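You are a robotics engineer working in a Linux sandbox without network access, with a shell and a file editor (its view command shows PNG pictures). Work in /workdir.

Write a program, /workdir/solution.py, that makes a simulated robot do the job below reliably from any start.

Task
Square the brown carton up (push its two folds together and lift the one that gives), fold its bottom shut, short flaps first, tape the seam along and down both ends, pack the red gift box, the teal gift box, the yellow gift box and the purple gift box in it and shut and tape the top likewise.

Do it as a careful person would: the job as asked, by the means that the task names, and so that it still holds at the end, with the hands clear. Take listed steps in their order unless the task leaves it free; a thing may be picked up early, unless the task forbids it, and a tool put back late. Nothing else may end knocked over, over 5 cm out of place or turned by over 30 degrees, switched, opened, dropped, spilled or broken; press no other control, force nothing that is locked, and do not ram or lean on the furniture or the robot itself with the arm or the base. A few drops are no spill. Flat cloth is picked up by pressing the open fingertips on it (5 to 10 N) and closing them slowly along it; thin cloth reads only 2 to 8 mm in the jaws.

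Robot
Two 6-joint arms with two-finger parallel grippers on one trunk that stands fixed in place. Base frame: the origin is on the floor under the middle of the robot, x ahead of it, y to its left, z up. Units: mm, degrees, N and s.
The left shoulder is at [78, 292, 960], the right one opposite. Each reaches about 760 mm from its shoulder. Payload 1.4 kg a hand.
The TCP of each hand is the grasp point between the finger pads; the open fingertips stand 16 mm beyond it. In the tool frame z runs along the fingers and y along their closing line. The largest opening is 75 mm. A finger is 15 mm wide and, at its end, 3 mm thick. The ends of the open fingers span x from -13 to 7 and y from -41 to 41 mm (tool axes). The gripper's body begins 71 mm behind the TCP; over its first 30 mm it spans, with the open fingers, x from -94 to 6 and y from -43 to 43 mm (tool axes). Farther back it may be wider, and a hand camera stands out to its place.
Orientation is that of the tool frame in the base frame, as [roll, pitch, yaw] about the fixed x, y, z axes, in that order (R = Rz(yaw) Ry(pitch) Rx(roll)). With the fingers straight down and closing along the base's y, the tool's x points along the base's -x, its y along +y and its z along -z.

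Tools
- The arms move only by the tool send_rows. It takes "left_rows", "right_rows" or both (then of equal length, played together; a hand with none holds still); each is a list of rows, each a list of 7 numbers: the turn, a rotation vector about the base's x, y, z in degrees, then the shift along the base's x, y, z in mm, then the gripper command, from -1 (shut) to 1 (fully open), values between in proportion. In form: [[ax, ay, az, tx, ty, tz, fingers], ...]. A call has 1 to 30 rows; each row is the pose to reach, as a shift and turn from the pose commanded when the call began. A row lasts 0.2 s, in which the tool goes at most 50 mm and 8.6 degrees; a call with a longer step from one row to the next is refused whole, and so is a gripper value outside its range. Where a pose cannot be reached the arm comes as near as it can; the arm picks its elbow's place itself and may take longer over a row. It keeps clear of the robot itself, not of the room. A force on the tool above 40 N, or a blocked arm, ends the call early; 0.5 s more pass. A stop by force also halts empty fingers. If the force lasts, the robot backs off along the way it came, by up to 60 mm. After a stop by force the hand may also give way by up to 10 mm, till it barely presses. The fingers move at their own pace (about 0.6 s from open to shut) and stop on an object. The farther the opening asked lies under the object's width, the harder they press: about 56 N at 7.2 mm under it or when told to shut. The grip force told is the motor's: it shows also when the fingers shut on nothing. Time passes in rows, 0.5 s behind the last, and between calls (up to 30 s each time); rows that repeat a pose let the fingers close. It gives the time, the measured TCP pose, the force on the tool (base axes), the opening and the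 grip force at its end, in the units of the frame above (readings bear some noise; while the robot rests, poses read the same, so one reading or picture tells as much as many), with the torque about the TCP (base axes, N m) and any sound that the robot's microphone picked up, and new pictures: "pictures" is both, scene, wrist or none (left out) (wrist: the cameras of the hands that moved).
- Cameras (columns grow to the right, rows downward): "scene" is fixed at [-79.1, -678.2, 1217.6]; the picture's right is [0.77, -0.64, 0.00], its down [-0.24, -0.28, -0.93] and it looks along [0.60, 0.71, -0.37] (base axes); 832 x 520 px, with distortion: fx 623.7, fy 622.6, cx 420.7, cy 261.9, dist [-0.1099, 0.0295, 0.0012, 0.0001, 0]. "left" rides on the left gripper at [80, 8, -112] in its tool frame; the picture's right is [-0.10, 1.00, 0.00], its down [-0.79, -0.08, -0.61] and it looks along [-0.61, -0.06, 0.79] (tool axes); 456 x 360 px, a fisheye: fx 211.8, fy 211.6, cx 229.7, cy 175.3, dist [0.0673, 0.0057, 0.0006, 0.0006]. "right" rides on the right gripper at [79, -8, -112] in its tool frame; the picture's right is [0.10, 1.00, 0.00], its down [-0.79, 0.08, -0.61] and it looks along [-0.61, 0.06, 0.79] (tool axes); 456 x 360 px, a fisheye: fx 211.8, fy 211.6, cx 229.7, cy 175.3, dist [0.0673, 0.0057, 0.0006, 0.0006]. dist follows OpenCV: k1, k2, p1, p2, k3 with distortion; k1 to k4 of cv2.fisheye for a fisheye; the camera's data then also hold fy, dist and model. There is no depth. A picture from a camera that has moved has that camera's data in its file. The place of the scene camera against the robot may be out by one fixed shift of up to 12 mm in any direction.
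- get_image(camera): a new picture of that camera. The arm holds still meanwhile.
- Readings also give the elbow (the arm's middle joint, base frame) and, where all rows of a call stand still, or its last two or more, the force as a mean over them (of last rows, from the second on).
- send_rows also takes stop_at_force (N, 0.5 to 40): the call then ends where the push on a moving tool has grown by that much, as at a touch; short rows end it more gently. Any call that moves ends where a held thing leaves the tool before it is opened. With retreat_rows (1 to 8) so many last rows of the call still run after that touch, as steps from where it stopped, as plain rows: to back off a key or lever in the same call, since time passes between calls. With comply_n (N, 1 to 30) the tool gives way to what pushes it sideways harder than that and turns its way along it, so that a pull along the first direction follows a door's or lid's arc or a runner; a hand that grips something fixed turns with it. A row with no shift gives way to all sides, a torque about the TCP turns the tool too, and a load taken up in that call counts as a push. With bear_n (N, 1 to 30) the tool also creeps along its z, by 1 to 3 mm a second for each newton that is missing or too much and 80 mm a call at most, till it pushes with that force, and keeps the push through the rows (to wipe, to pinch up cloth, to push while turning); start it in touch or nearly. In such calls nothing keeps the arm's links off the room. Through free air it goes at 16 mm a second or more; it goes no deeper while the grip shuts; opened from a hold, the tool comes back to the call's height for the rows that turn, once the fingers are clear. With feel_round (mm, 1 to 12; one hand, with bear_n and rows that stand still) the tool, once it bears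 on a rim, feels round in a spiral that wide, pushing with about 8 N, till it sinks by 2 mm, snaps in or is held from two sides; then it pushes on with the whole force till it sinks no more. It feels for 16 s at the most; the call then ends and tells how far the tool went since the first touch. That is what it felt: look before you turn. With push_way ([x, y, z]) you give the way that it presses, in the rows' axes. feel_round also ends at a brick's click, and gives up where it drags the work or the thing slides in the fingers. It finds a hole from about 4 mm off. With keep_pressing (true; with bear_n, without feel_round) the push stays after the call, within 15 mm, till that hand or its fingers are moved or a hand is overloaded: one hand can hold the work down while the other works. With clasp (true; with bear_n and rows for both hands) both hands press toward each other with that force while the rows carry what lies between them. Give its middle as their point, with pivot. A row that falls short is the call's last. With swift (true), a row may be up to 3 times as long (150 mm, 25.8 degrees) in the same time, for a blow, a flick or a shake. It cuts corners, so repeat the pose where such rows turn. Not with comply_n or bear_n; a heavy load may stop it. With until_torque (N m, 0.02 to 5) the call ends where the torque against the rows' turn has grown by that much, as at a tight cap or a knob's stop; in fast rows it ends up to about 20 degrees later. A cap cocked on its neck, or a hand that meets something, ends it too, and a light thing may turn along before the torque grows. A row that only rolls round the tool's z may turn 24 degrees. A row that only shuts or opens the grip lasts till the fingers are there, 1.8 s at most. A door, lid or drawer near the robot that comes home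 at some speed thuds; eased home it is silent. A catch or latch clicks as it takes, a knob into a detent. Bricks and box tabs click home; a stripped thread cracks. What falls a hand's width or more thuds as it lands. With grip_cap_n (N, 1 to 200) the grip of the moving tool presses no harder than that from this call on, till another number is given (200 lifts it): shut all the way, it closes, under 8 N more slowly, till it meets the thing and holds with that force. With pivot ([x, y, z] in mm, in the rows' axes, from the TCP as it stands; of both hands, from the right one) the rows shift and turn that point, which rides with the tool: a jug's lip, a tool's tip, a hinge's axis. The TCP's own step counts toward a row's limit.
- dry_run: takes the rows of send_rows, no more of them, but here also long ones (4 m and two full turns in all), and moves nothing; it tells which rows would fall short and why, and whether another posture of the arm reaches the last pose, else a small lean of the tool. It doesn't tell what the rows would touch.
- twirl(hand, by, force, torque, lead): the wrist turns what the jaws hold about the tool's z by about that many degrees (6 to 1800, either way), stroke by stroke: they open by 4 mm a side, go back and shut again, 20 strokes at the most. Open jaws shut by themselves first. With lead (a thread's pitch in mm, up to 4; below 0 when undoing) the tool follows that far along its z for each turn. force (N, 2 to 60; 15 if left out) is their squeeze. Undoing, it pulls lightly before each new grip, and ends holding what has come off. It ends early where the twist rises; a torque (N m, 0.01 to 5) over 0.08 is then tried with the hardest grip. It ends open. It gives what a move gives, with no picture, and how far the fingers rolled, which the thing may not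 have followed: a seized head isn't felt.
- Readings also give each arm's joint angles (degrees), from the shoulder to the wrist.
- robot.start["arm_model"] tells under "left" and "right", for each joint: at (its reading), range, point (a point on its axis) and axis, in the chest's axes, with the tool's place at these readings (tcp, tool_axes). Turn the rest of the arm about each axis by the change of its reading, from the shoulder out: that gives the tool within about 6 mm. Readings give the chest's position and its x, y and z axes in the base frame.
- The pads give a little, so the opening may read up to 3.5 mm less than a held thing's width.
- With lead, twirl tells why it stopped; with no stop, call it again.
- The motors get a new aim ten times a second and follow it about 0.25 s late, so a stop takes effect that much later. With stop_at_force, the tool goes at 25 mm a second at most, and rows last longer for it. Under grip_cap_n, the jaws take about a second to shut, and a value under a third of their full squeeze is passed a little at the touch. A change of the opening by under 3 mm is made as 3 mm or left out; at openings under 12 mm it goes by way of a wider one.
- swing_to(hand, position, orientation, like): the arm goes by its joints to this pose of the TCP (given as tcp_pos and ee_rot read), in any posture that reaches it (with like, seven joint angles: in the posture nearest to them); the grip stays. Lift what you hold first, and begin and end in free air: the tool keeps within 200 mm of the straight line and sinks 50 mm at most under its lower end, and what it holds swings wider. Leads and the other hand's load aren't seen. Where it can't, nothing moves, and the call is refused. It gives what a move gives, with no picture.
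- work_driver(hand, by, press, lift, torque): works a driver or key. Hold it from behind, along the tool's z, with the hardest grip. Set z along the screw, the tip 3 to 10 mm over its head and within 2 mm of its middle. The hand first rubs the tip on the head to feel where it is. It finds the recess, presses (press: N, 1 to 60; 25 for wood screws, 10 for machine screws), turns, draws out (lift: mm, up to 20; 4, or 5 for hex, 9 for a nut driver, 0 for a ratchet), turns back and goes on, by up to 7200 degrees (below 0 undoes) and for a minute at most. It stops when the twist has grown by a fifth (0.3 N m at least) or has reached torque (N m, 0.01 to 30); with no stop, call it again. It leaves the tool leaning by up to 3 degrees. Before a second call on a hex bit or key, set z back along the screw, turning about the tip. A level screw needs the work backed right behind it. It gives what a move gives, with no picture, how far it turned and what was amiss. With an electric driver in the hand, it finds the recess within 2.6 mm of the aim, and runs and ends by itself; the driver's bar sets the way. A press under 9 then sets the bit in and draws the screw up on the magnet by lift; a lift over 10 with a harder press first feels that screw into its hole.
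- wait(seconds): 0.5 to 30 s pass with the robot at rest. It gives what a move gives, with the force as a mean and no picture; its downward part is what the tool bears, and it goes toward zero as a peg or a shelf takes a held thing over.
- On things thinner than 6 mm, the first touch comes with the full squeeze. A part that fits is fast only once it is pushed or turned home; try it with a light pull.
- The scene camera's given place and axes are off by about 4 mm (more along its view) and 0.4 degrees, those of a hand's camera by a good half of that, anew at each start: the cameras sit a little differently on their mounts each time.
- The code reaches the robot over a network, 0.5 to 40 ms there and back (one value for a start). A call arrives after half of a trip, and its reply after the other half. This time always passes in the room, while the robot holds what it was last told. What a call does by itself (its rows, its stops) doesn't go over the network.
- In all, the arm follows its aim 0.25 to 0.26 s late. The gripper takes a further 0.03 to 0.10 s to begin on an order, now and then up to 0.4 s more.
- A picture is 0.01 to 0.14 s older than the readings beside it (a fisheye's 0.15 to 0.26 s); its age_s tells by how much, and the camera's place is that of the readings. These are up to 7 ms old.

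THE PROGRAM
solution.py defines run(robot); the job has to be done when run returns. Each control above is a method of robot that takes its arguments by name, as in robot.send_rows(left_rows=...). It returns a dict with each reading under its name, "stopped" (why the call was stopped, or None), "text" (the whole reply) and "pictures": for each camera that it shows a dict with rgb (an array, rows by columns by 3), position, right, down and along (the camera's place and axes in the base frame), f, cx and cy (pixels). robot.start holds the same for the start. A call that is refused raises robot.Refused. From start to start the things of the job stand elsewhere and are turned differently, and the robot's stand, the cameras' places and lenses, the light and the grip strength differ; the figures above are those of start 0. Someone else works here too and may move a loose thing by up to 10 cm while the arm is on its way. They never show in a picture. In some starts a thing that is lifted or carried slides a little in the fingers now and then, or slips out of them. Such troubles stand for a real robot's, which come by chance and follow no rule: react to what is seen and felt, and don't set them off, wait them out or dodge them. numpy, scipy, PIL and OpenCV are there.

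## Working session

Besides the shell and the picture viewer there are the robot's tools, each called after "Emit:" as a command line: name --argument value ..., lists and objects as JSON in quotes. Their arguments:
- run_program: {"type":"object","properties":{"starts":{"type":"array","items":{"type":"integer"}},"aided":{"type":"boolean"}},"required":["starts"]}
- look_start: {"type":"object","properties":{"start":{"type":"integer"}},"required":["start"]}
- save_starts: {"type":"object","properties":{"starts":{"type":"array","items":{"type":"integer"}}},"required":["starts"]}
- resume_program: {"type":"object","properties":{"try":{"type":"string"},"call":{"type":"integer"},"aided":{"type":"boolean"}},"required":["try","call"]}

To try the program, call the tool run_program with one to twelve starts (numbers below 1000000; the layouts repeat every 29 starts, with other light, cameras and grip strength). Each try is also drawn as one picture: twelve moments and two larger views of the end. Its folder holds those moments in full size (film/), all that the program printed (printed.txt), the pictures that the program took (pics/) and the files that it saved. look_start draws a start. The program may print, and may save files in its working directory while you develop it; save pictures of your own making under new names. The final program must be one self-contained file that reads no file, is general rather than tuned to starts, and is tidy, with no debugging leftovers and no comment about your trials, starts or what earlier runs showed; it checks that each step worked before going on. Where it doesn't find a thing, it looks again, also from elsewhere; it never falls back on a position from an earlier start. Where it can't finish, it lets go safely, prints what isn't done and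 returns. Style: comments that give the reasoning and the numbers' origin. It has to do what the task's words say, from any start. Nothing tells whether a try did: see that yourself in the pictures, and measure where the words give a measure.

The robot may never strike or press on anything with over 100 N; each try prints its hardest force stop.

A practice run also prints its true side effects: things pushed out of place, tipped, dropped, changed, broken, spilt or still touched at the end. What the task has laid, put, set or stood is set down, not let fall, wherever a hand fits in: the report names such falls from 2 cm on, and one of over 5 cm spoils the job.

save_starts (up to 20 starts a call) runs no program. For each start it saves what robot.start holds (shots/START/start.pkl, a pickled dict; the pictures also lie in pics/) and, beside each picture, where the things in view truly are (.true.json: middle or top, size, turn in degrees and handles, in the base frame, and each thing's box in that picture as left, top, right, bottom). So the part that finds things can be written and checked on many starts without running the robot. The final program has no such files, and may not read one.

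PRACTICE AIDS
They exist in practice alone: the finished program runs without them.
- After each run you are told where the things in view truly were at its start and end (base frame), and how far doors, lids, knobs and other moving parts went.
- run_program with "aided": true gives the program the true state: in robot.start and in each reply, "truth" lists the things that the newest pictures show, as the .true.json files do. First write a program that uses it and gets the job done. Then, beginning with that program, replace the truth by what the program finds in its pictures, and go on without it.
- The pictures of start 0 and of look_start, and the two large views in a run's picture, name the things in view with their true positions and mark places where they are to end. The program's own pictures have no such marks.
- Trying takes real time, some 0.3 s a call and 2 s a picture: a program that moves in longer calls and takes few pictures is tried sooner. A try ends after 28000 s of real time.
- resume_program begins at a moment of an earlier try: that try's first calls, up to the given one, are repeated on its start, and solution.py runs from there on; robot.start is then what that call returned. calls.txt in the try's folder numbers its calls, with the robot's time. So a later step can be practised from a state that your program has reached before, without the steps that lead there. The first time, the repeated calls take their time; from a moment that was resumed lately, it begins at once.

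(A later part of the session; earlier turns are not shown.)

View /workdir/dev/m0.png

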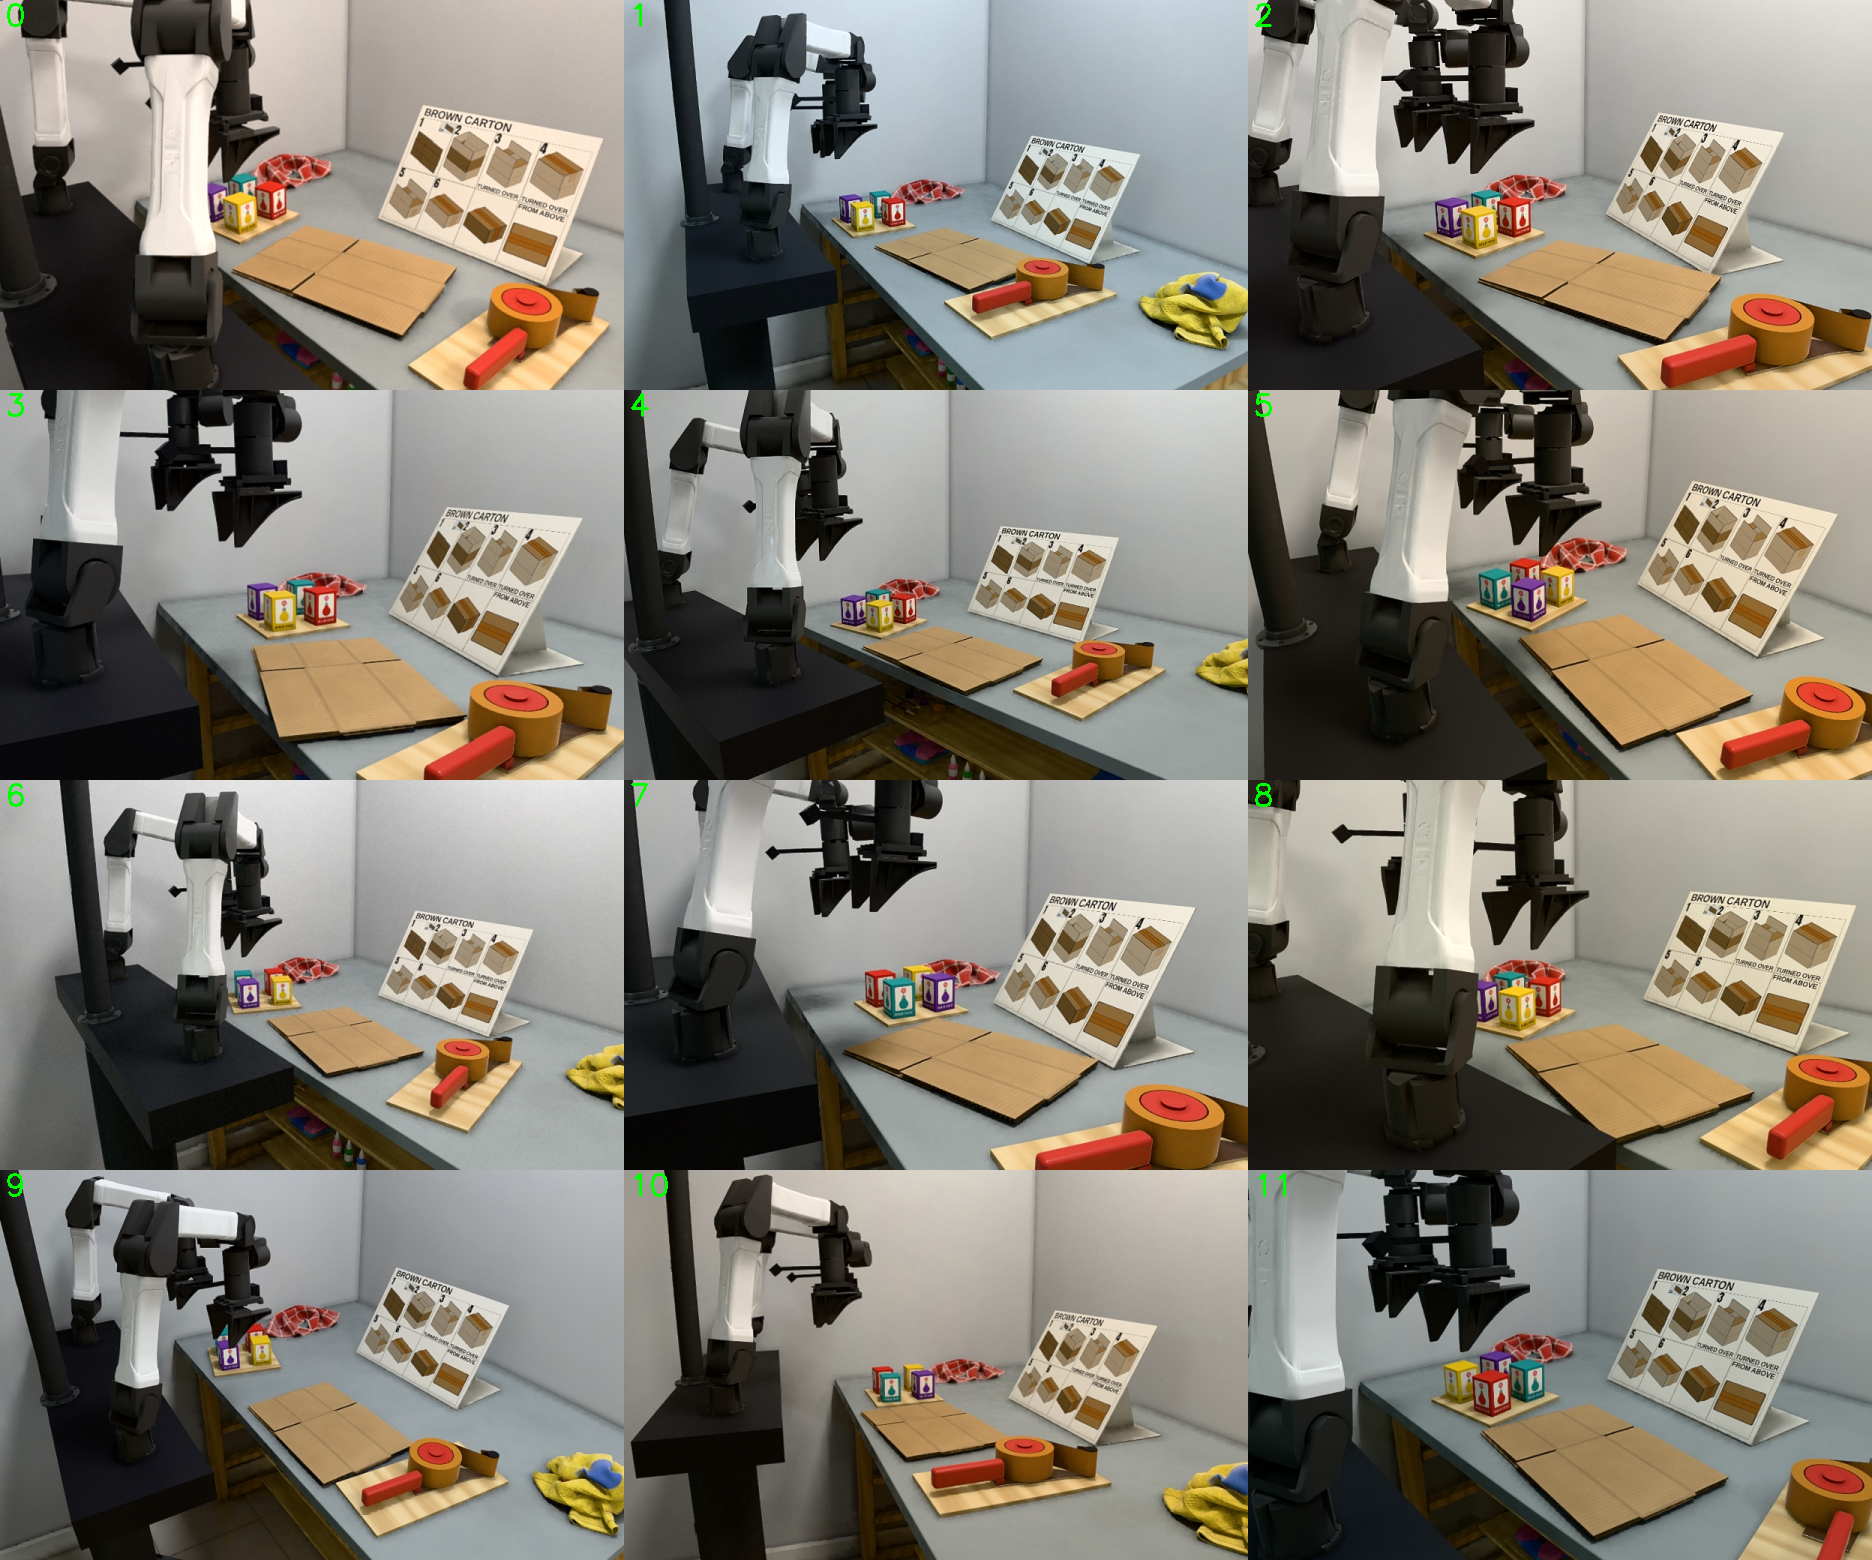

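View /workdir/dev/m1.png

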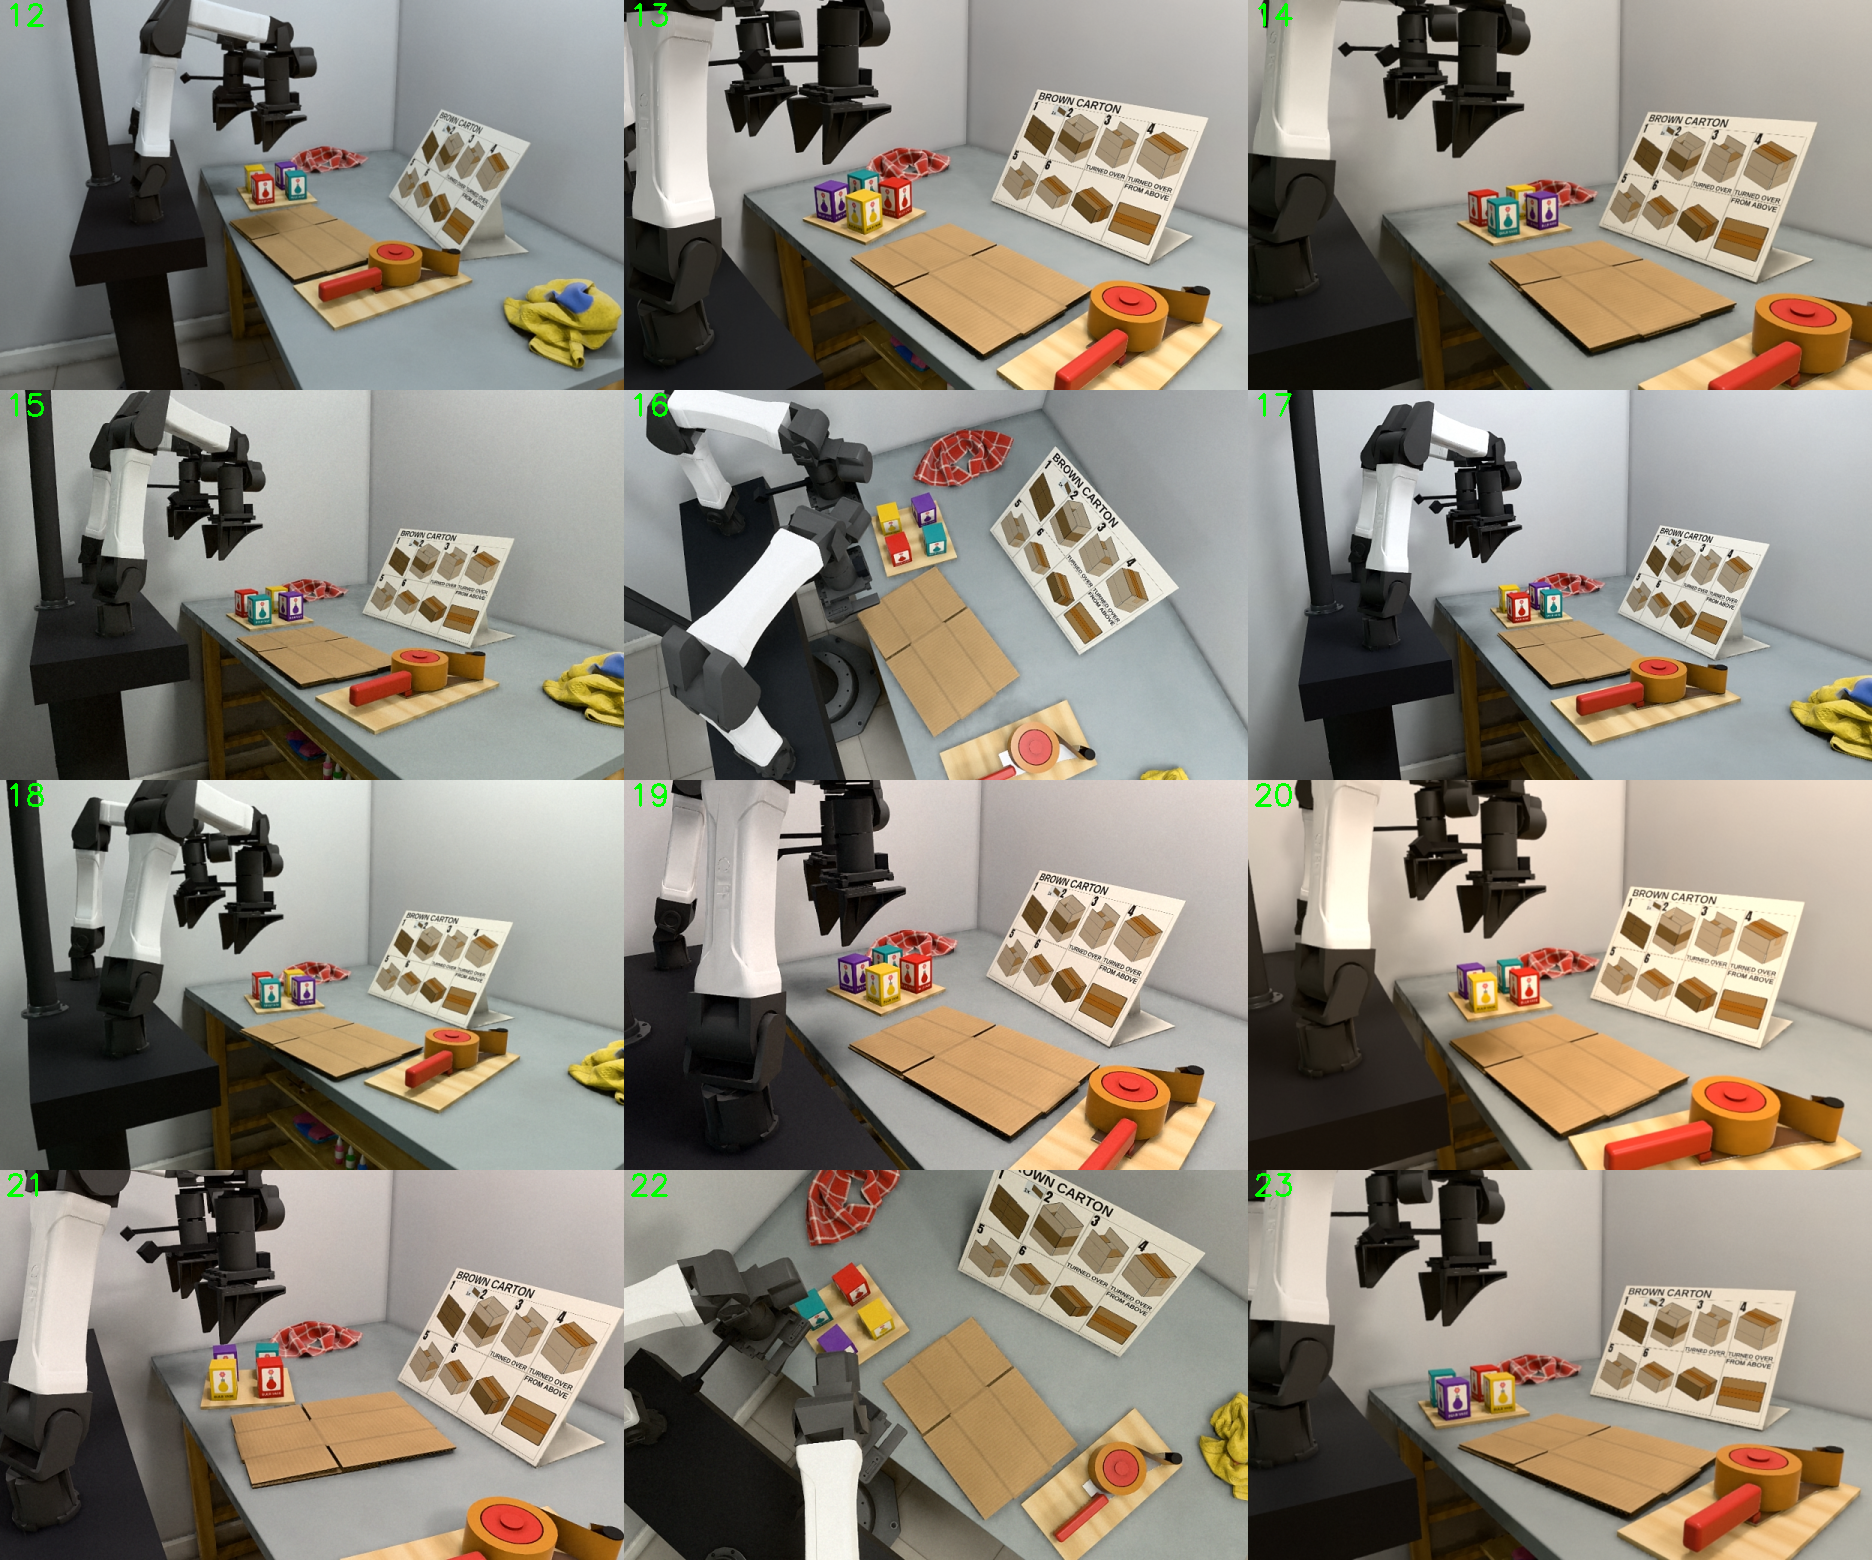

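View /workdir/dev/m2.png

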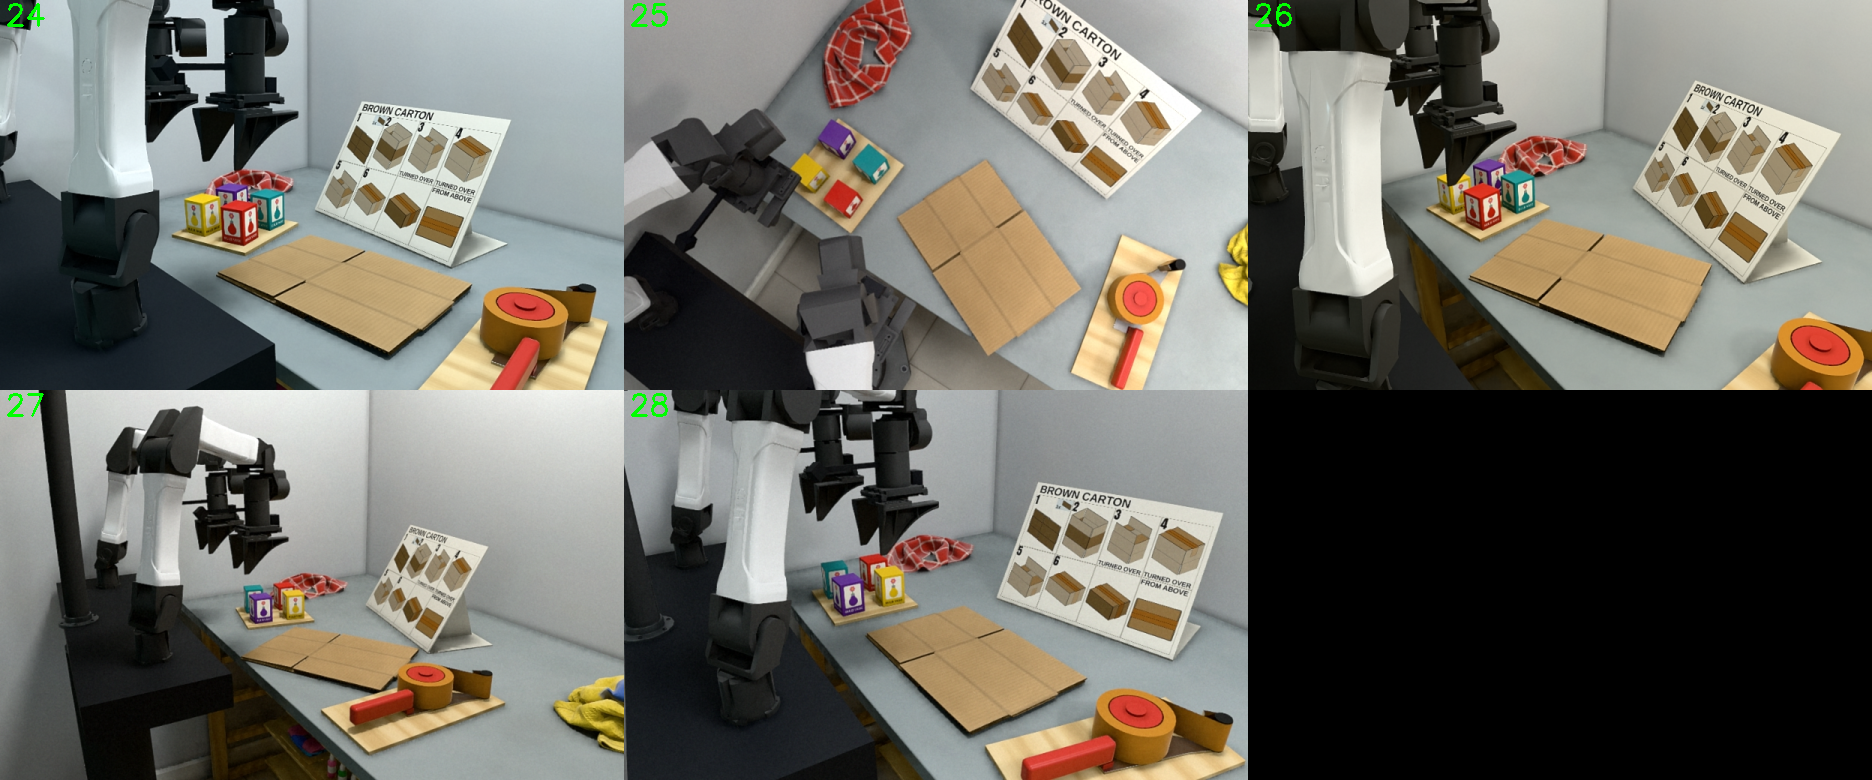

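```bash
cd /workdir; python3 -c "
import cv2, numpy as np
im=cv2.imread('shots/8/pics/000_scene.png'); a=cv2.resize(im[140:365,520:832],None,fx=3,fy=3,interpolation=cv2.INTER_CUBIC)
im=cv2.imread('shots/25/pics/000_scene.png'); b=cv2.resize(im[295:520,560:800],None,fx=3,fy=3,interpolation=cv2.INTER_CUBIC)
im=cv2.imread('shots/28/pics/000_scene.png'); c=cv2.resize(im[370:520,480:832],None,fx=3,fy=3,interpolation=cv2.INTER_CUBIC)
im=cv2.imread('shots/10/pics/000_scene.png'); d=cv2.resize(im[335:447,385:650],None,fx=4,fy=4,interpolation=cv2.INTER_CUBIC)
top=np.hstack([a,b]); W=max(top.shape[1],c.shape[1]+d.shape[1])
o=np.zeros((675+450,W,3),np.uint8); o[:675,:top.shape[1]]=top; o[675:,:c.shape[1]]=c; o[675:675+448,c.shape[1]:c.shape[1]+d.shape[1]]=d
cv2.imwrite('dev/z.png',o)
"
python3 - <<'E'
import json,pickle
for i in [5,16,22,25]:
    T={}
    for c in ['scene','left','right']:
        for t in json.load(open(f'/workdir/shots/{i}/pics/000_{c}.true.json'))['things']: T[t['name']]=t
    print(i,list(T))
    if i==5:
        for n,t in T.items(): print({k:v for k,v in t.items() if k!='box'})
E
```

```text
5 ['brown carton', 'red gift box', 'brown carton inside', 'teal gift box', 'yellow gift box', 'purple gift box', 'brown carton left bottom flap', 'brown carton front bottom flap', 'gift board', 'brown carton back bottom flap', 'brown carton left wall', 'brown carton right bottom flap', 'brown carton back wall', 'brown carton right wall', 'brown carton left top flap', 'brown carton front top flap']
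{'name': 'brown carton', 'centre': [466.0, -108.0, 742.0], 'size': [220.0, 101.0, 4.0], 'yaw': -94.0, 'tilt': 0, 'foot_top_z': [740.0, 743.0]}
{'name': 'red gift box', 'centre': [473.0, 218.0, 786.0], 'size': [54.0, 54.0, 76.0], 'yaw': -156.0, 'tilt': 0, 'foot_top_z': [748.0, 824.0]}
{'name': 'brown carton inside', 'top': [422.0, -105.0, 818.0], 'size': [208.0, 138.0], 'yaw': -94.0}
{'name': 'teal gift box', 'centre': [380.0, 183.0, 786.0], 'size': [54.0, 54.0, 76.0], 'yaw': -163.0, 'tilt': 0, 'foot_top_z': [748.0, 824.0]}
{'name': 'yellow gift box', 'centre': [509.0, 125.0, 786.0], 'size': [54.0, 54.0, 76.0], 'yaw': -161.0, 'tilt': 0, 'foot_top_z': [748.0, 824.0]}
{'name': 'purple gift box', 'centre': [415.0, 89.0, 786.0], 'size': [54.0, 54.0, 76.0], 'yaw': -154.0, 'tilt': 0, 'foot_top_z': [748.0, 824.0]}
{'name': 'brown carton left bottom flap', 'centre': [384.0, -67.0, 748.0], 'handles': [[353.0, -89.0, 749.0]], 'moves': 'turns', 'axis': [-0.07, -1.0, 0.03], 'pivot': [422.0, -69.0, 748.0], 'now': 0.0, 'shut_open': [90.0, 0.0]}
{'name': 'brown carton front bottom flap', 'centre': [378.0, -101.0, 742.0], 'handles': [[351.0, -64.0, 742.0]], 'moves': 'turns', 'axis': [0.07, 1.0, 0.0], 'pivot': [416.0, -104.0, 742.0], 'now': 0.0, 'shut_open': [90.0, 0.0]}
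{'name': 'gift board', 'centre': [444.0, 154.0, 744.0], 'size': [200.0, 200.0, 8.0], 'yaw': -159.0, 'tilt': 0, 'foot_top_z': [740.0, 748.0]}
{'name': 'brown carton back bottom flap', 'centre': [367.0, -251.0, 751.0], 'handles': [[335.0, -284.0, 751.0]], 'moves': 'turns', 'axis': [-0.07, -1.0, 0.0], 'pivot': [405.0, -254.0, 751.0], 'now': 0.0, 'shut_open': [90.0, 0.0]}
{'name': 'brown carton left wall', 'centre': [469.0, -73.0, 748.0], 'moves': 'turns', 'axis': [-1.0, 0.07, 0.0], 'pivot': [464.0, -148.0, 749.0], 'now': 2.0, 'shut_open': [90.0, 0.0]}
{'name': 'brown carton right bottom flap', 'centre': [369.0, -286.0, 744.0], 'handles': [[341.0, -260.0, 744.0]], 'moves': 'turns', 'axis': [0.07, 1.0, -0.03], 'pivot': [407.0, -289.0, 744.0], 'now': -0.0, 'shut_open': [90.0, 0.0]}
{'name': 'brown carton back wall', 'centre': [456.0, -257.0, 751.0], 'moves': 'turns', 'axis': [-1.0, 0.07, 0.0], 'pivot': [448.0, -367.0, 749.0], 'now': 178.0, 'shut_open': [90.0, 0.0]}
{'name': 'brown carton right wall', 'centre': [453.0, -293.0, 744.0], 'moves': 'turns', 'axis': [-1.0, 0.07, 0.0], 'pivot': [459.0, -218.0, 743.0], 'now': 2.0, 'shut_open': [90.0, 0.0]}
{'name': 'brown carton left top flap', 'centre': [554.0, -79.0, 748.0], 'handles': [[583.0, -81.0, 748.0]], 'moves': 'turns', 'axis': [0.07, 1.0, -0.03], 'pivot': [516.0, -76.0, 748.0], 'now': 0.0, 'shut_open': [90.0, 0.0]}
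{'name': 'brown carton front top flap', 'centre': [555.0, -114.0, 742.0], 'handles': [[585.0, -116.0, 742.0]], 'moves': 'turns', 'axis': [-0.07, -1.0, 0.0], 'pivot': [517.0, -111.0, 742.0], 'now': 0.0, 'shut_open': [90.0, 0.0]}
16 ['brown carton', 'red gift box', 'brown carton inside', 'teal gift box', 'yellow gift box', 'purple gift box', 'brown carton left bottom flap', 'brown carton front bottom flap', 'brown carton left wall', 'gift board', 'brown carton back bottom flap', 'brown carton left top flap', 'brown carton front top flap', 'brown carton back wall', 'brown carton back top flap']
22 ['red gift box', 'brown carton inside', 'teal gift box', 'yellow gift box', 'purple gift box', 'brown carton front bottom flap', 'brown carton left bottom flap', 'gift board', 'brown carton back bottom flap', 'brown carton left wall', 'brown carton back wall', 'brown carton left top flap', 'brown carton front top flap', 'brown carton back top flap']
25 ['red gift box', 'brown carton inside', 'teal gift box', 'yellow gift box', 'purple gift box', 'gift board', 'brown carton back bottom flap', 'brown carton front bottom flap', 'brown carton left bottom flap', 'brown carton right bottom flap', 'brown carton back wall', 'brown carton left wall']
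```

View /workdir/dev/z.png

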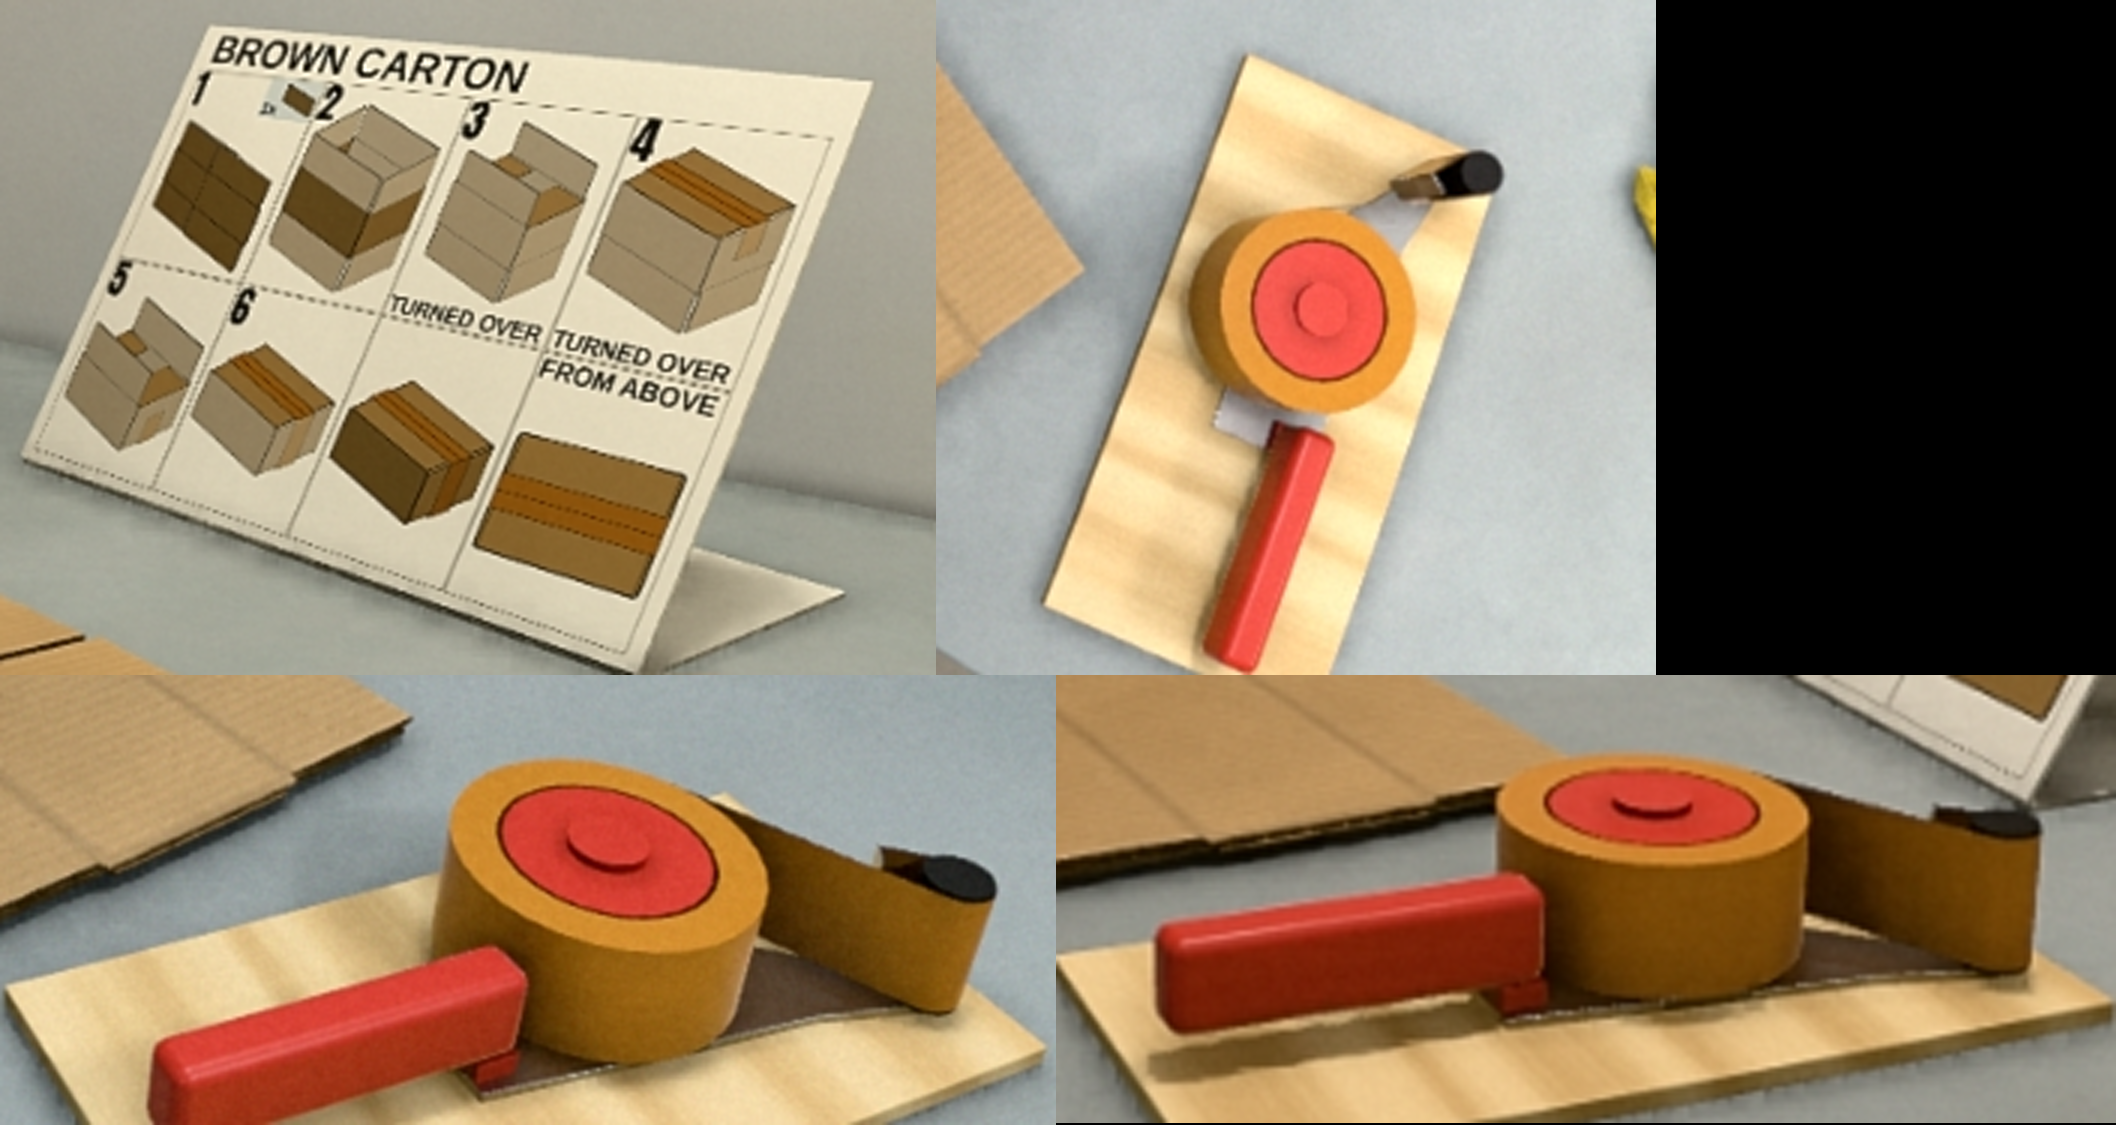

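```bash
cd /workdir; cat > solution.py <<'E'
import numpy as np, os, sys, time
def run(robot):
    print(os.getcwd(), os.listdir('.'), [m for m in dir(robot) if not m.startswith('_')])
    print([t['name'] for t in robot.start['truth']])
    def mv(hand, d, rv=(0,0,0), g=1, pics='both'):
        d=np.array(d,float); rv=np.array(rv,float)
        n=int(max(np.ceil(np.linalg.norm(d)/25),np.ceil(np.linalg.norm(rv)/6),1))
        rows=[[*(rv*(i+1)/n),*(d*(i+1)/n),g] for i in range(n)]
        rows+= [rows[-1]]*2
        t=time.time()
        r=robot.send_rows(**{hand+'_rows':rows},pictures=pics)
        print('----',hand,d,rv,'real',time.time()-t); print(r['text']); print([k for k in r])
        return r
    r=mv('right',[120,-400,-30])
    print(r['truth'])
    r=mv('right',[60,-60,-80])
    r=mv('right',[60,-30,-0],rv=(0,-20,0))
    print(robot.dry_run(right_rows=[[0,0,0,600,0,0,1]]))
    print(robot.wait(seconds=1)['text'])
    r=robot.get_image(camera='scene'); print({k:v for k,v in r.items() if k not in('pictures','truth')})
E
```

```text
(no output)
```

Emit:
run_program --starts '[0]' --aided true

```text
start 0: the program ran to its end; ended at 10 s after 6 calls; force stops 0; side effects: none; picture: runs/003_start0/film.png
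truly, at the start (base frame, mm): red gift box middle [521.0, 204.0, 786.0], turned 103.0 degrees; brown carton inside top [415.0, -45.0, 818.0], turned -75.0 degrees; teal gift box middle [503.0, 303.0, 786.0], turned 96.0 degrees; yellow gift box middle [422.0, 186.0, 786.0], turned 98.0 degrees; purple gift box middle [404.0, 284.0, 786.0], turned 105.0 degrees; brown carton left bottom flap middle [366.0, -21.0, 748.0], turned to 0.0 degrees (shut 90.0, open 0.0); brown carton front bottom flap middle [372.0, -56.0, 742.0], turned to 0.0 degrees (shut 90.0, open 0.0); brown carton left wall middle [448.0, 1.0, 748.0], turned to 2.0 degrees (shut 90.0, open 0.0); gift board middle [463.0, 244.0, 744.0], turned 100.0 degrees; brown carton back bottom flap middle [411.0, -201.0, 751.0], turned to 0.0 degrees (shut 90.0, open 0.0); brown carton left top flap middle [530.0, 23.0, 748.0], turned to 0.0 degrees (shut 90.0, open 0.0); brown carton right bottom flap middle [424.0, -234.0, 744.0], turned to -0.0 degrees (shut 90.0, open 0.0); brown carton front top flap middle [543.0, -10.0, 742.0], turned to 0.0 degrees (shut 90.0, open 0.0); brown carton back wall middle [497.0, -178.0, 751.0], turned to 178.0 degrees (shut 90.0, open 0.0); brown carton right wall middle [506.0, -212.0, 744.0], turned to 2.0 degrees (shut 90.0, open 0.0); brown carton back top flap middle [583.0, -154.0, 751.0], turned to 0.0 degrees (shut 90.0, open 0.0)
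truly, at the end (base frame, mm): red gift box middle [521.0, 204.0, 786.0], turned 103.0 degrees; brown carton inside top [415.0, -45.0, 818.0], turned -75.0 degrees; teal gift box middle [503.0, 303.0, 786.0], turned 96.0 degrees; yellow gift box middle [422.0, 186.0, 786.0], turned 98.0 degrees; purple gift box middle [404.0, 284.0, 786.0], turned 105.0 degrees; red tape gun middle [525.0, -437.0, 777.0], turned -1.0 degrees; tape board middle [526.0, -443.0, 744.0], turned -91.0 degrees; brown carton right bottom flap middle [424.0, -234.0, 744.0], turned to -0.0 degrees (shut 90.0, open 0.0); brown carton right wall middle [506.0, -212.0, 744.0], turned to 2.0 degrees (shut 90.0, open 0.0); gift board middle [463.0, 244.0, 744.0], turned 100.0 degrees; yellow t-shirt middle [782.0, -669.0, 771.0], its own corners (two of the hem, then the upper outer ends) [[793.0, -701.0, 749.0], [800.0, -675.0, 741.0], [868.0, -611.0, 741.0], [682.0, -696.0, 742.0]], the middle of its top edge [765.0, -625.0, 742.0], 21% lying open; brown carton back bottom flap middle [411.0, -201.0, 751.0], turned to 0.0 degrees (shut 90.0, open 0.0); brown carton left bottom flap middle [366.0, -21.0, 748.0], turned to 0.0 degrees (shut 90.0, open 0.0); brown carton back wall middle [497.0, -178.0, 751.0], turned to 178.0 degrees (shut 90.0, open 0.0); brown carton right top flap middle [588.0, -189.0, 744.0], turned to -0.0 degrees (shut 90.0, open 0.0); brown carton left wall middle [448.0, 1.0, 748.0], turned to 2.0 degrees (shut 90.0, open 0.0)
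truly, parts that move: brown carton left bottom flap turns from 90 (shut) to 0 (open) degrees: 0 at the start, 0 to 0 on the way, 0 at the end; brown carton front bottom flap turns from 90 (shut) to 0 (open) degrees: 0 at the start, 0 to 0 on the way, 0 at the end; brown carton left wall turns from 90 (shut) to 0 (open) degrees: 2 at the start, 2 to 2 on the way, 2 at the end; brown carton back bottom flap turns from 90 (shut) to 0 (open) degrees: 0 at the start, 0 to 0 on the way, 0 at the end; brown carton left top flap turns from 90 (shut) to 0 (open) degrees: 0 at the start, 0 to 0 on the way, 0 at the end; brown carton right bottom flap turns from 90 (shut) to 0 (open) degrees: -0 at the start, -0 to -0 on the way, -0 at the end; brown carton front top flap turns from 90 (shut) to 0 (open) degrees: 0 at the start, 0 to 0 on the way, 0 at the end; brown carton back wall turns from 90 (shut) to 0 (open) degrees: 178 at the start, 178 to 178 on the way, 178 at the end
, -212.0, 744.0], 'moves': 'turns', 'axis': [-0.97, -0.26, 0.0], 'pivot': [486.0, -139.0, 743.0], 'now': 2.0, 'shut_open': [90.0, 0.0]}, {'name': 'gift board', 'centre': [463.0, 244.0, 744.0], 'size': [200.0, 200.0, 8.0], 'yaw': 100.0, 'tilt': 0, 'foot_top_z': [740.0, 748.0]}, {'name': 'yellow t-shirt', 'centre': [782.0, -669.0, 771.0], 'corners': [[705.0, -768.0, 758.0], [803.0, -758.0, 814.0], [886.0, -598.0, 742.0], [733.0, -576.0, 741.0]], 'top_z': 840.0, 'own_corners': [[793.0, -701.0, 749.0], [800.0, -675.0, 741.0], [868.0, -611.0, 741.0], [682.0, -696.0, 742.0]], 'lies_open': 0.21, 'neck': [765.0, -625.0, 742.0]}, {'name': 'brown carton back bottom flap', 'centre': [411.0, -201.0, 751.0], 'handles': [[392.0, -243.0, 751.0]], 'moves': 'turns', 'axis': [0.26, -0.97, 0.0], 'pivot': [448.0, -191.0, 751.0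], 'now': 0.0, 'shut_open': [90.0, 0.0]}, {'name': 'brown carton left bottom flap', 'centre': [366.0, -21.0, 748.0], 'handles': [[344.0, -52.0, 749.0]], 'moves': 'turns', 'axis': [0.26, -0.96, 0.03], 'pivot': [403.0, -11.0, 748.0], 'now': 0.0, 'shut_open': [90.0, 0.0]}, {'name': 'brown carton back wall', 'centre': [497.0, -178.0, 751.0], 'moves': 'turns', 'axis': [-0.97, -0.26, 0.0], 'pivot': [526.0, -284.0, 749.0], 'now': 178.0, 'shut_open': [90.0, 0.0]}, {'name': 'brown carton right top flap', 'centre': [588.0, -189.0, 744.0], 'handles': [[617.0, -181.0, 744.0]], 'moves': 'turns', 'axis': [0.26, -0.96, 0.03], 'pivot': [551.0, -199.0, 744.0], 'now': -0.0, 'shut_open': [90.0, 0.0]}, {'name': 'brown carton left wall', 'centre': [448.0, 1.0, 748.0], 'moves': 'turns', 'axis': [-0.97, -0.26, 0.0], 'pivot': [468.0, -72.0, 749.0], 'now': 2.0, 'shut_open': [90.0, 0.0]}], 'pictures': {}}
clock: 9.5
left_tcp_pos: [280.5, 183.4, 1009.7]
left_ee_rot: [179.9, 0.2, -180.0]
left_ft_force: [0.0, 0.0, -0.5]
left_mean force: [-0.17, 0.14, -0.02]
left_torque: [0.01, -0.01, -0.02]
left_opening: 75.0
left_grip_force: 0.0
left_joint angles: [23.9, 3.8, 0.0, 93.9, 82.2, 90.2, 23.9]
left_elbow: [94.0, 285.1, 1223.0]
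right_tcp_pos: [511.2, -503.4, 868.2]
right_ee_rot: [-179.8, 19.3, -179.7]
right_ft_force: [3.3, -1.3, 0.7]
right_mean force: [2.15, -0.98, 0.46]
right_torque: [-0.01, 0.01, 0.0]
right_opening: 75.0
right_grip_force: 0.2
right_joint angles: [-24.9, 46.0, 0.0, 65.4, 50.9, 82.1, -23.9]
right_elbow: [250.1, -388.1, 1144.0]
chest position: [0.1, -0.1, 960.1]
chest axes: [[1.0, 0.0, 0.0], [0.0, 1.0, 0.0], [0.0, 0.0, 1.0]]
{'stopped': None, 'text': 'taken', 'taken': ''}
```

```bash
cd /workdir; ls -R runs/003_start0; cat runs/003_start0/calls.txt | cut -c1-250; cut -c1-700 runs/003_start0/printed.txt | grep -v '^left_\|^chest' | head -70; python3 - <<'E'
s=open('/workdir/runs/003_start0/printed.txt').read()
import re
for n in ['red tape gun','tape board']:
    i=s.find("{'name': '"+n); print(s[i:s.find('}',i)+1])
E
```

```text
runs/003_start0:
calls.txt
film
film.png
pics
printed.txt
solution.py

runs/003_start0/film:
00_0s.png
01_0s.png
02_4s.png
03_4s.png
04_6s.png
05_6s.png
06_8s.png
07_8s.png
08_10s.png
09_10s.png
10_10s.png
11_10s.png

runs/003_start0/pics:
000_left.json
000_left.png
000_right.json
000_right.png
000_scene.json
000_scene.png
001_right.json
001_right.png
001_scene.json
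001_scene.png
002_right.json
002_right.png
002_scene.json
002_scene.png
003_right.json
003_right.png
003_scene.json
003_scene.png
006_scene.json
006_scene.png
1 4.3 s send_rows
2 6.3 s send_rows
3 8.0 s send_rows
4 8.0 s dry_run
5 9.5 s wait
6 9.5 s get_image
/workdir/runs/003_start0 ['.link', 'solution.py', 'printed.txt', 'pics'] ['Refused', 'start']
['red gift box', 'brown carton inside', 'teal gift box', 'yellow gift box', 'purple gift box', 'brown carton left bottom flap', 'brown carton front bottom flap', 'brown carton left wall', 'gift board', 'brown carton back bottom flap', 'brown carton left top flap', 'brown carton right bottom flap', 'brown carton front top flap', 'brown carton back wall', 'brown carton right wall', 'brown carton back top flap']
---- right [ 120. -400.  -30.] [0. 0. 0.] real 4.523019790649414
clock: 4.3
right_tcp_pos: [391.6, -413.1, 950.9]
right_ee_rot: [-179.4, -0.1, -179.9]
right_ft_force: [-1.5, 0.5, -0.8]
right_mean force: [-3.36, 1.33, -1.2]
right_torque: [-0.06, -0.04, -0.01]
right_opening: 75.0
right_grip_force: 0.0
right_joint angles: [-16.5, 27.0, 0.0, 77.7, 75.2, 90.6, -16.6]
right_elbow: [193.9, -339.9, 1195.1]
right joints allow a turn about the tool's z of: [140.0, -100.0]
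['stopped', 'text', 'clock', 'left_tcp_pos', 'left_ee_rot', 'left_ft_force', 'left_mean force', 'left_torque', 'left_opening', 'left_grip_force', 'left_joint angles', 'left_elbow', 'right_tcp_pos', 'right_ee_rot', 'right_ft_force', 'right_mean force', 'right_torque', 'right_opening', 'right_grip_force', 'right_joint angles', 'right_elbow', "right joints allow a turn about the tool's z of", 'chest position', 'chest axes', 'truth', 'pictures']
[{'name': 'red gift box', 'centre': [521.0, 204.0, 786.0], 'size': [54.0, 54.0, 76.0], 'yaw': 103.0, 'tilt': 0, 'foot_top_z': [748.0, 824.0]}, {'name': 'brown carton inside', 'top': [415.0, -45.0, 818.0], 'size': [208.0, 138.0], 'yaw': -75.0}, {'name': 'teal gift box', 'centre': [503.0, 303.0, 786.0], 'size': [54.0, 54.0, 76.0], 'yaw': 96.0, 'tilt': 0, 'foot_top_z': [748.0, 824.0]}, {'name': 'yellow gift box', 'centre': [422.0, 186.0, 786.0], 'size': [54.0, 54.0, 76.0], 'yaw': 98.0, 'tilt': 0, 'foot_top_z': [748.0, 824.0]}, {'name': 'purple gift box', 'centre': [404.0, 284.0, 786.0], 'size': [54.0, 54.0, 76.0], 'yaw': 105.0, 'tilt': 0, 'foot_top_z': [748.0, 824.0]}, {'name': 'red tape gun', 
---- right [ 60. -60. -80.] [0. 0. 0.] real 2.4862799644470215
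clock: 6.3
right_tcp_pos: [449.9, -472.8, 870.8]
right_ee_rot: [-179.5, -0.5, -179.8]
right_ft_force: [-0.6, 0.4, -0.7]
right_mean force: [-2.76, 1.14, -0.76]
right_torque: [-0.02, 0.03, -0.01]
right_opening: 75.0
right_grip_force: 0.0
right_joint angles: [-21.5, 48.3, 0.0, 61.1, 70.9, 90.7, -21.7]
right_elbow: [261.9, -379.1, 1136.1]
right joints allow a turn about the tool's z of: [140.0, -90.0]
['stopped', 'text', 'clock', 'left_tcp_pos', 'left_ee_rot', 'left_ft_force', 'left_mean force', 'left_torque', 'left_opening', 'left_grip_force', 'left_joint angles', 'left_elbow', 'right_tcp_pos', 'right_ee_rot', 'right_ft_force', 'right_mean force', 'right_torque', 'right_opening', 'right_grip_force', 'right_joint angles', 'right_elbow', "right joints allow a turn about the tool's z of", 'chest position', 'chest axes', 'truth', 'pictures']
---- right [ 60. -30.   0.] [  0. -20.   0.] real 2.5784120559692383
clock: 8.0
right_tcp_pos: [511.2, -503.3, 868.2]
right_ee_rot: [-179.8, 19.3, -179.7]
right_ft_force: [2.3, -1.2, 0.0]
right_mean force: [3.13, -0.97, 0.26]
right_torque: [-0.01, 0.04, -0.01]
right_opening: 75.0
right_grip_force: 0.1
right_joint angles: [-24.9, 46.0, 0.0, 65.4, 50.9, 82.1, -23.9]
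right_elbow: [250.0, -388.0, 1142.8]
right joints allow a turn about the tool's z of: [140.0, -90.0]
['stopped', 'text', 'clock', 'left_tcp_pos', 'left_ee_rot', 'left_ft_force', 'left_mean force', 'left_torque', 'left_opening', 'left_grip_force', 'left_joint angles', 'left_elbow', 'right_tcp_pos', 'right_ee_rot', 'right_ft_force', 'right_mean force', 'right_torque', 'right_opening', 'right_grip_force', 'right_joint angles', 'right_elbow', "right joints allow a turn about the tool's z of", 'chest position', 'chest axes', 'truth', 'pictures']
{'stopped': None, 'text': "right hand would fall short: row 1 (row 1: the arm can't take that pose from this posture; short by 540.0 mm and 0.0 degrees; no clear posture reaches the last pose from here)", 'right hand would fall short': "row 1 (row 1: the arm can't take that pose from this posture; short by 540.0 mm and 0.0 degrees; no clear posture reaches the last pose from here)", 'truth': [{'name': 'red gift box', 'centre': [521.0, 204.0, 786.0], 'size': [54.0, 54.0, 76.0], 'yaw': 103.0, 'tilt': 0, 'foot_top_z': [748.0, 824.0]}, {'name': 'brown carton inside', 'top': [415.0, -45.0, 818.0], 'size': [208.0, 138.0], 'yaw': -75.0}, {'name': 'teal gift box', 'centre': [503.0, 303.0, 786.0], 's
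clock: 9.5
right_tcp_pos: [511.2, -503.4, 868.2]
right_ee_rot: [-179.8, 19.3, -179.7]
right_ft_force: [3.3, -1.3, 0.7]
right_mean force: [2.15, -0.98, 0.46]
right_torque: [-0.01, 0.01, 0.0]
right_opening: 75.0
right_grip_force: 0.2
right_joint angles: [-24.9, 46.0, 0.0, 65.4, 50.9, 82.1, -23.9]
right_elbow: [250.1, -388.1, 1144.0]
{'stopped': None, 'text': 'taken', 'taken': ''}
{'name': 'red tape gun', 'centre': [525.0, -437.0, 777.0], 'size': [307.0, 125.0, 58.0], 'yaw': -1.0, 'tilt': 0, 'foot_top_z': [748.0, 806.0], 'handles': [[431.0, -453.0, 777.0]]}
{'name': 'tape board', 'centre': [526.0, -443.0, 744.0], 'size': [160.0, 330.0, 8.0], 'yaw': -91.0, 'tilt': 0, 'foot_top_z': [740.0, 748.0]}
```

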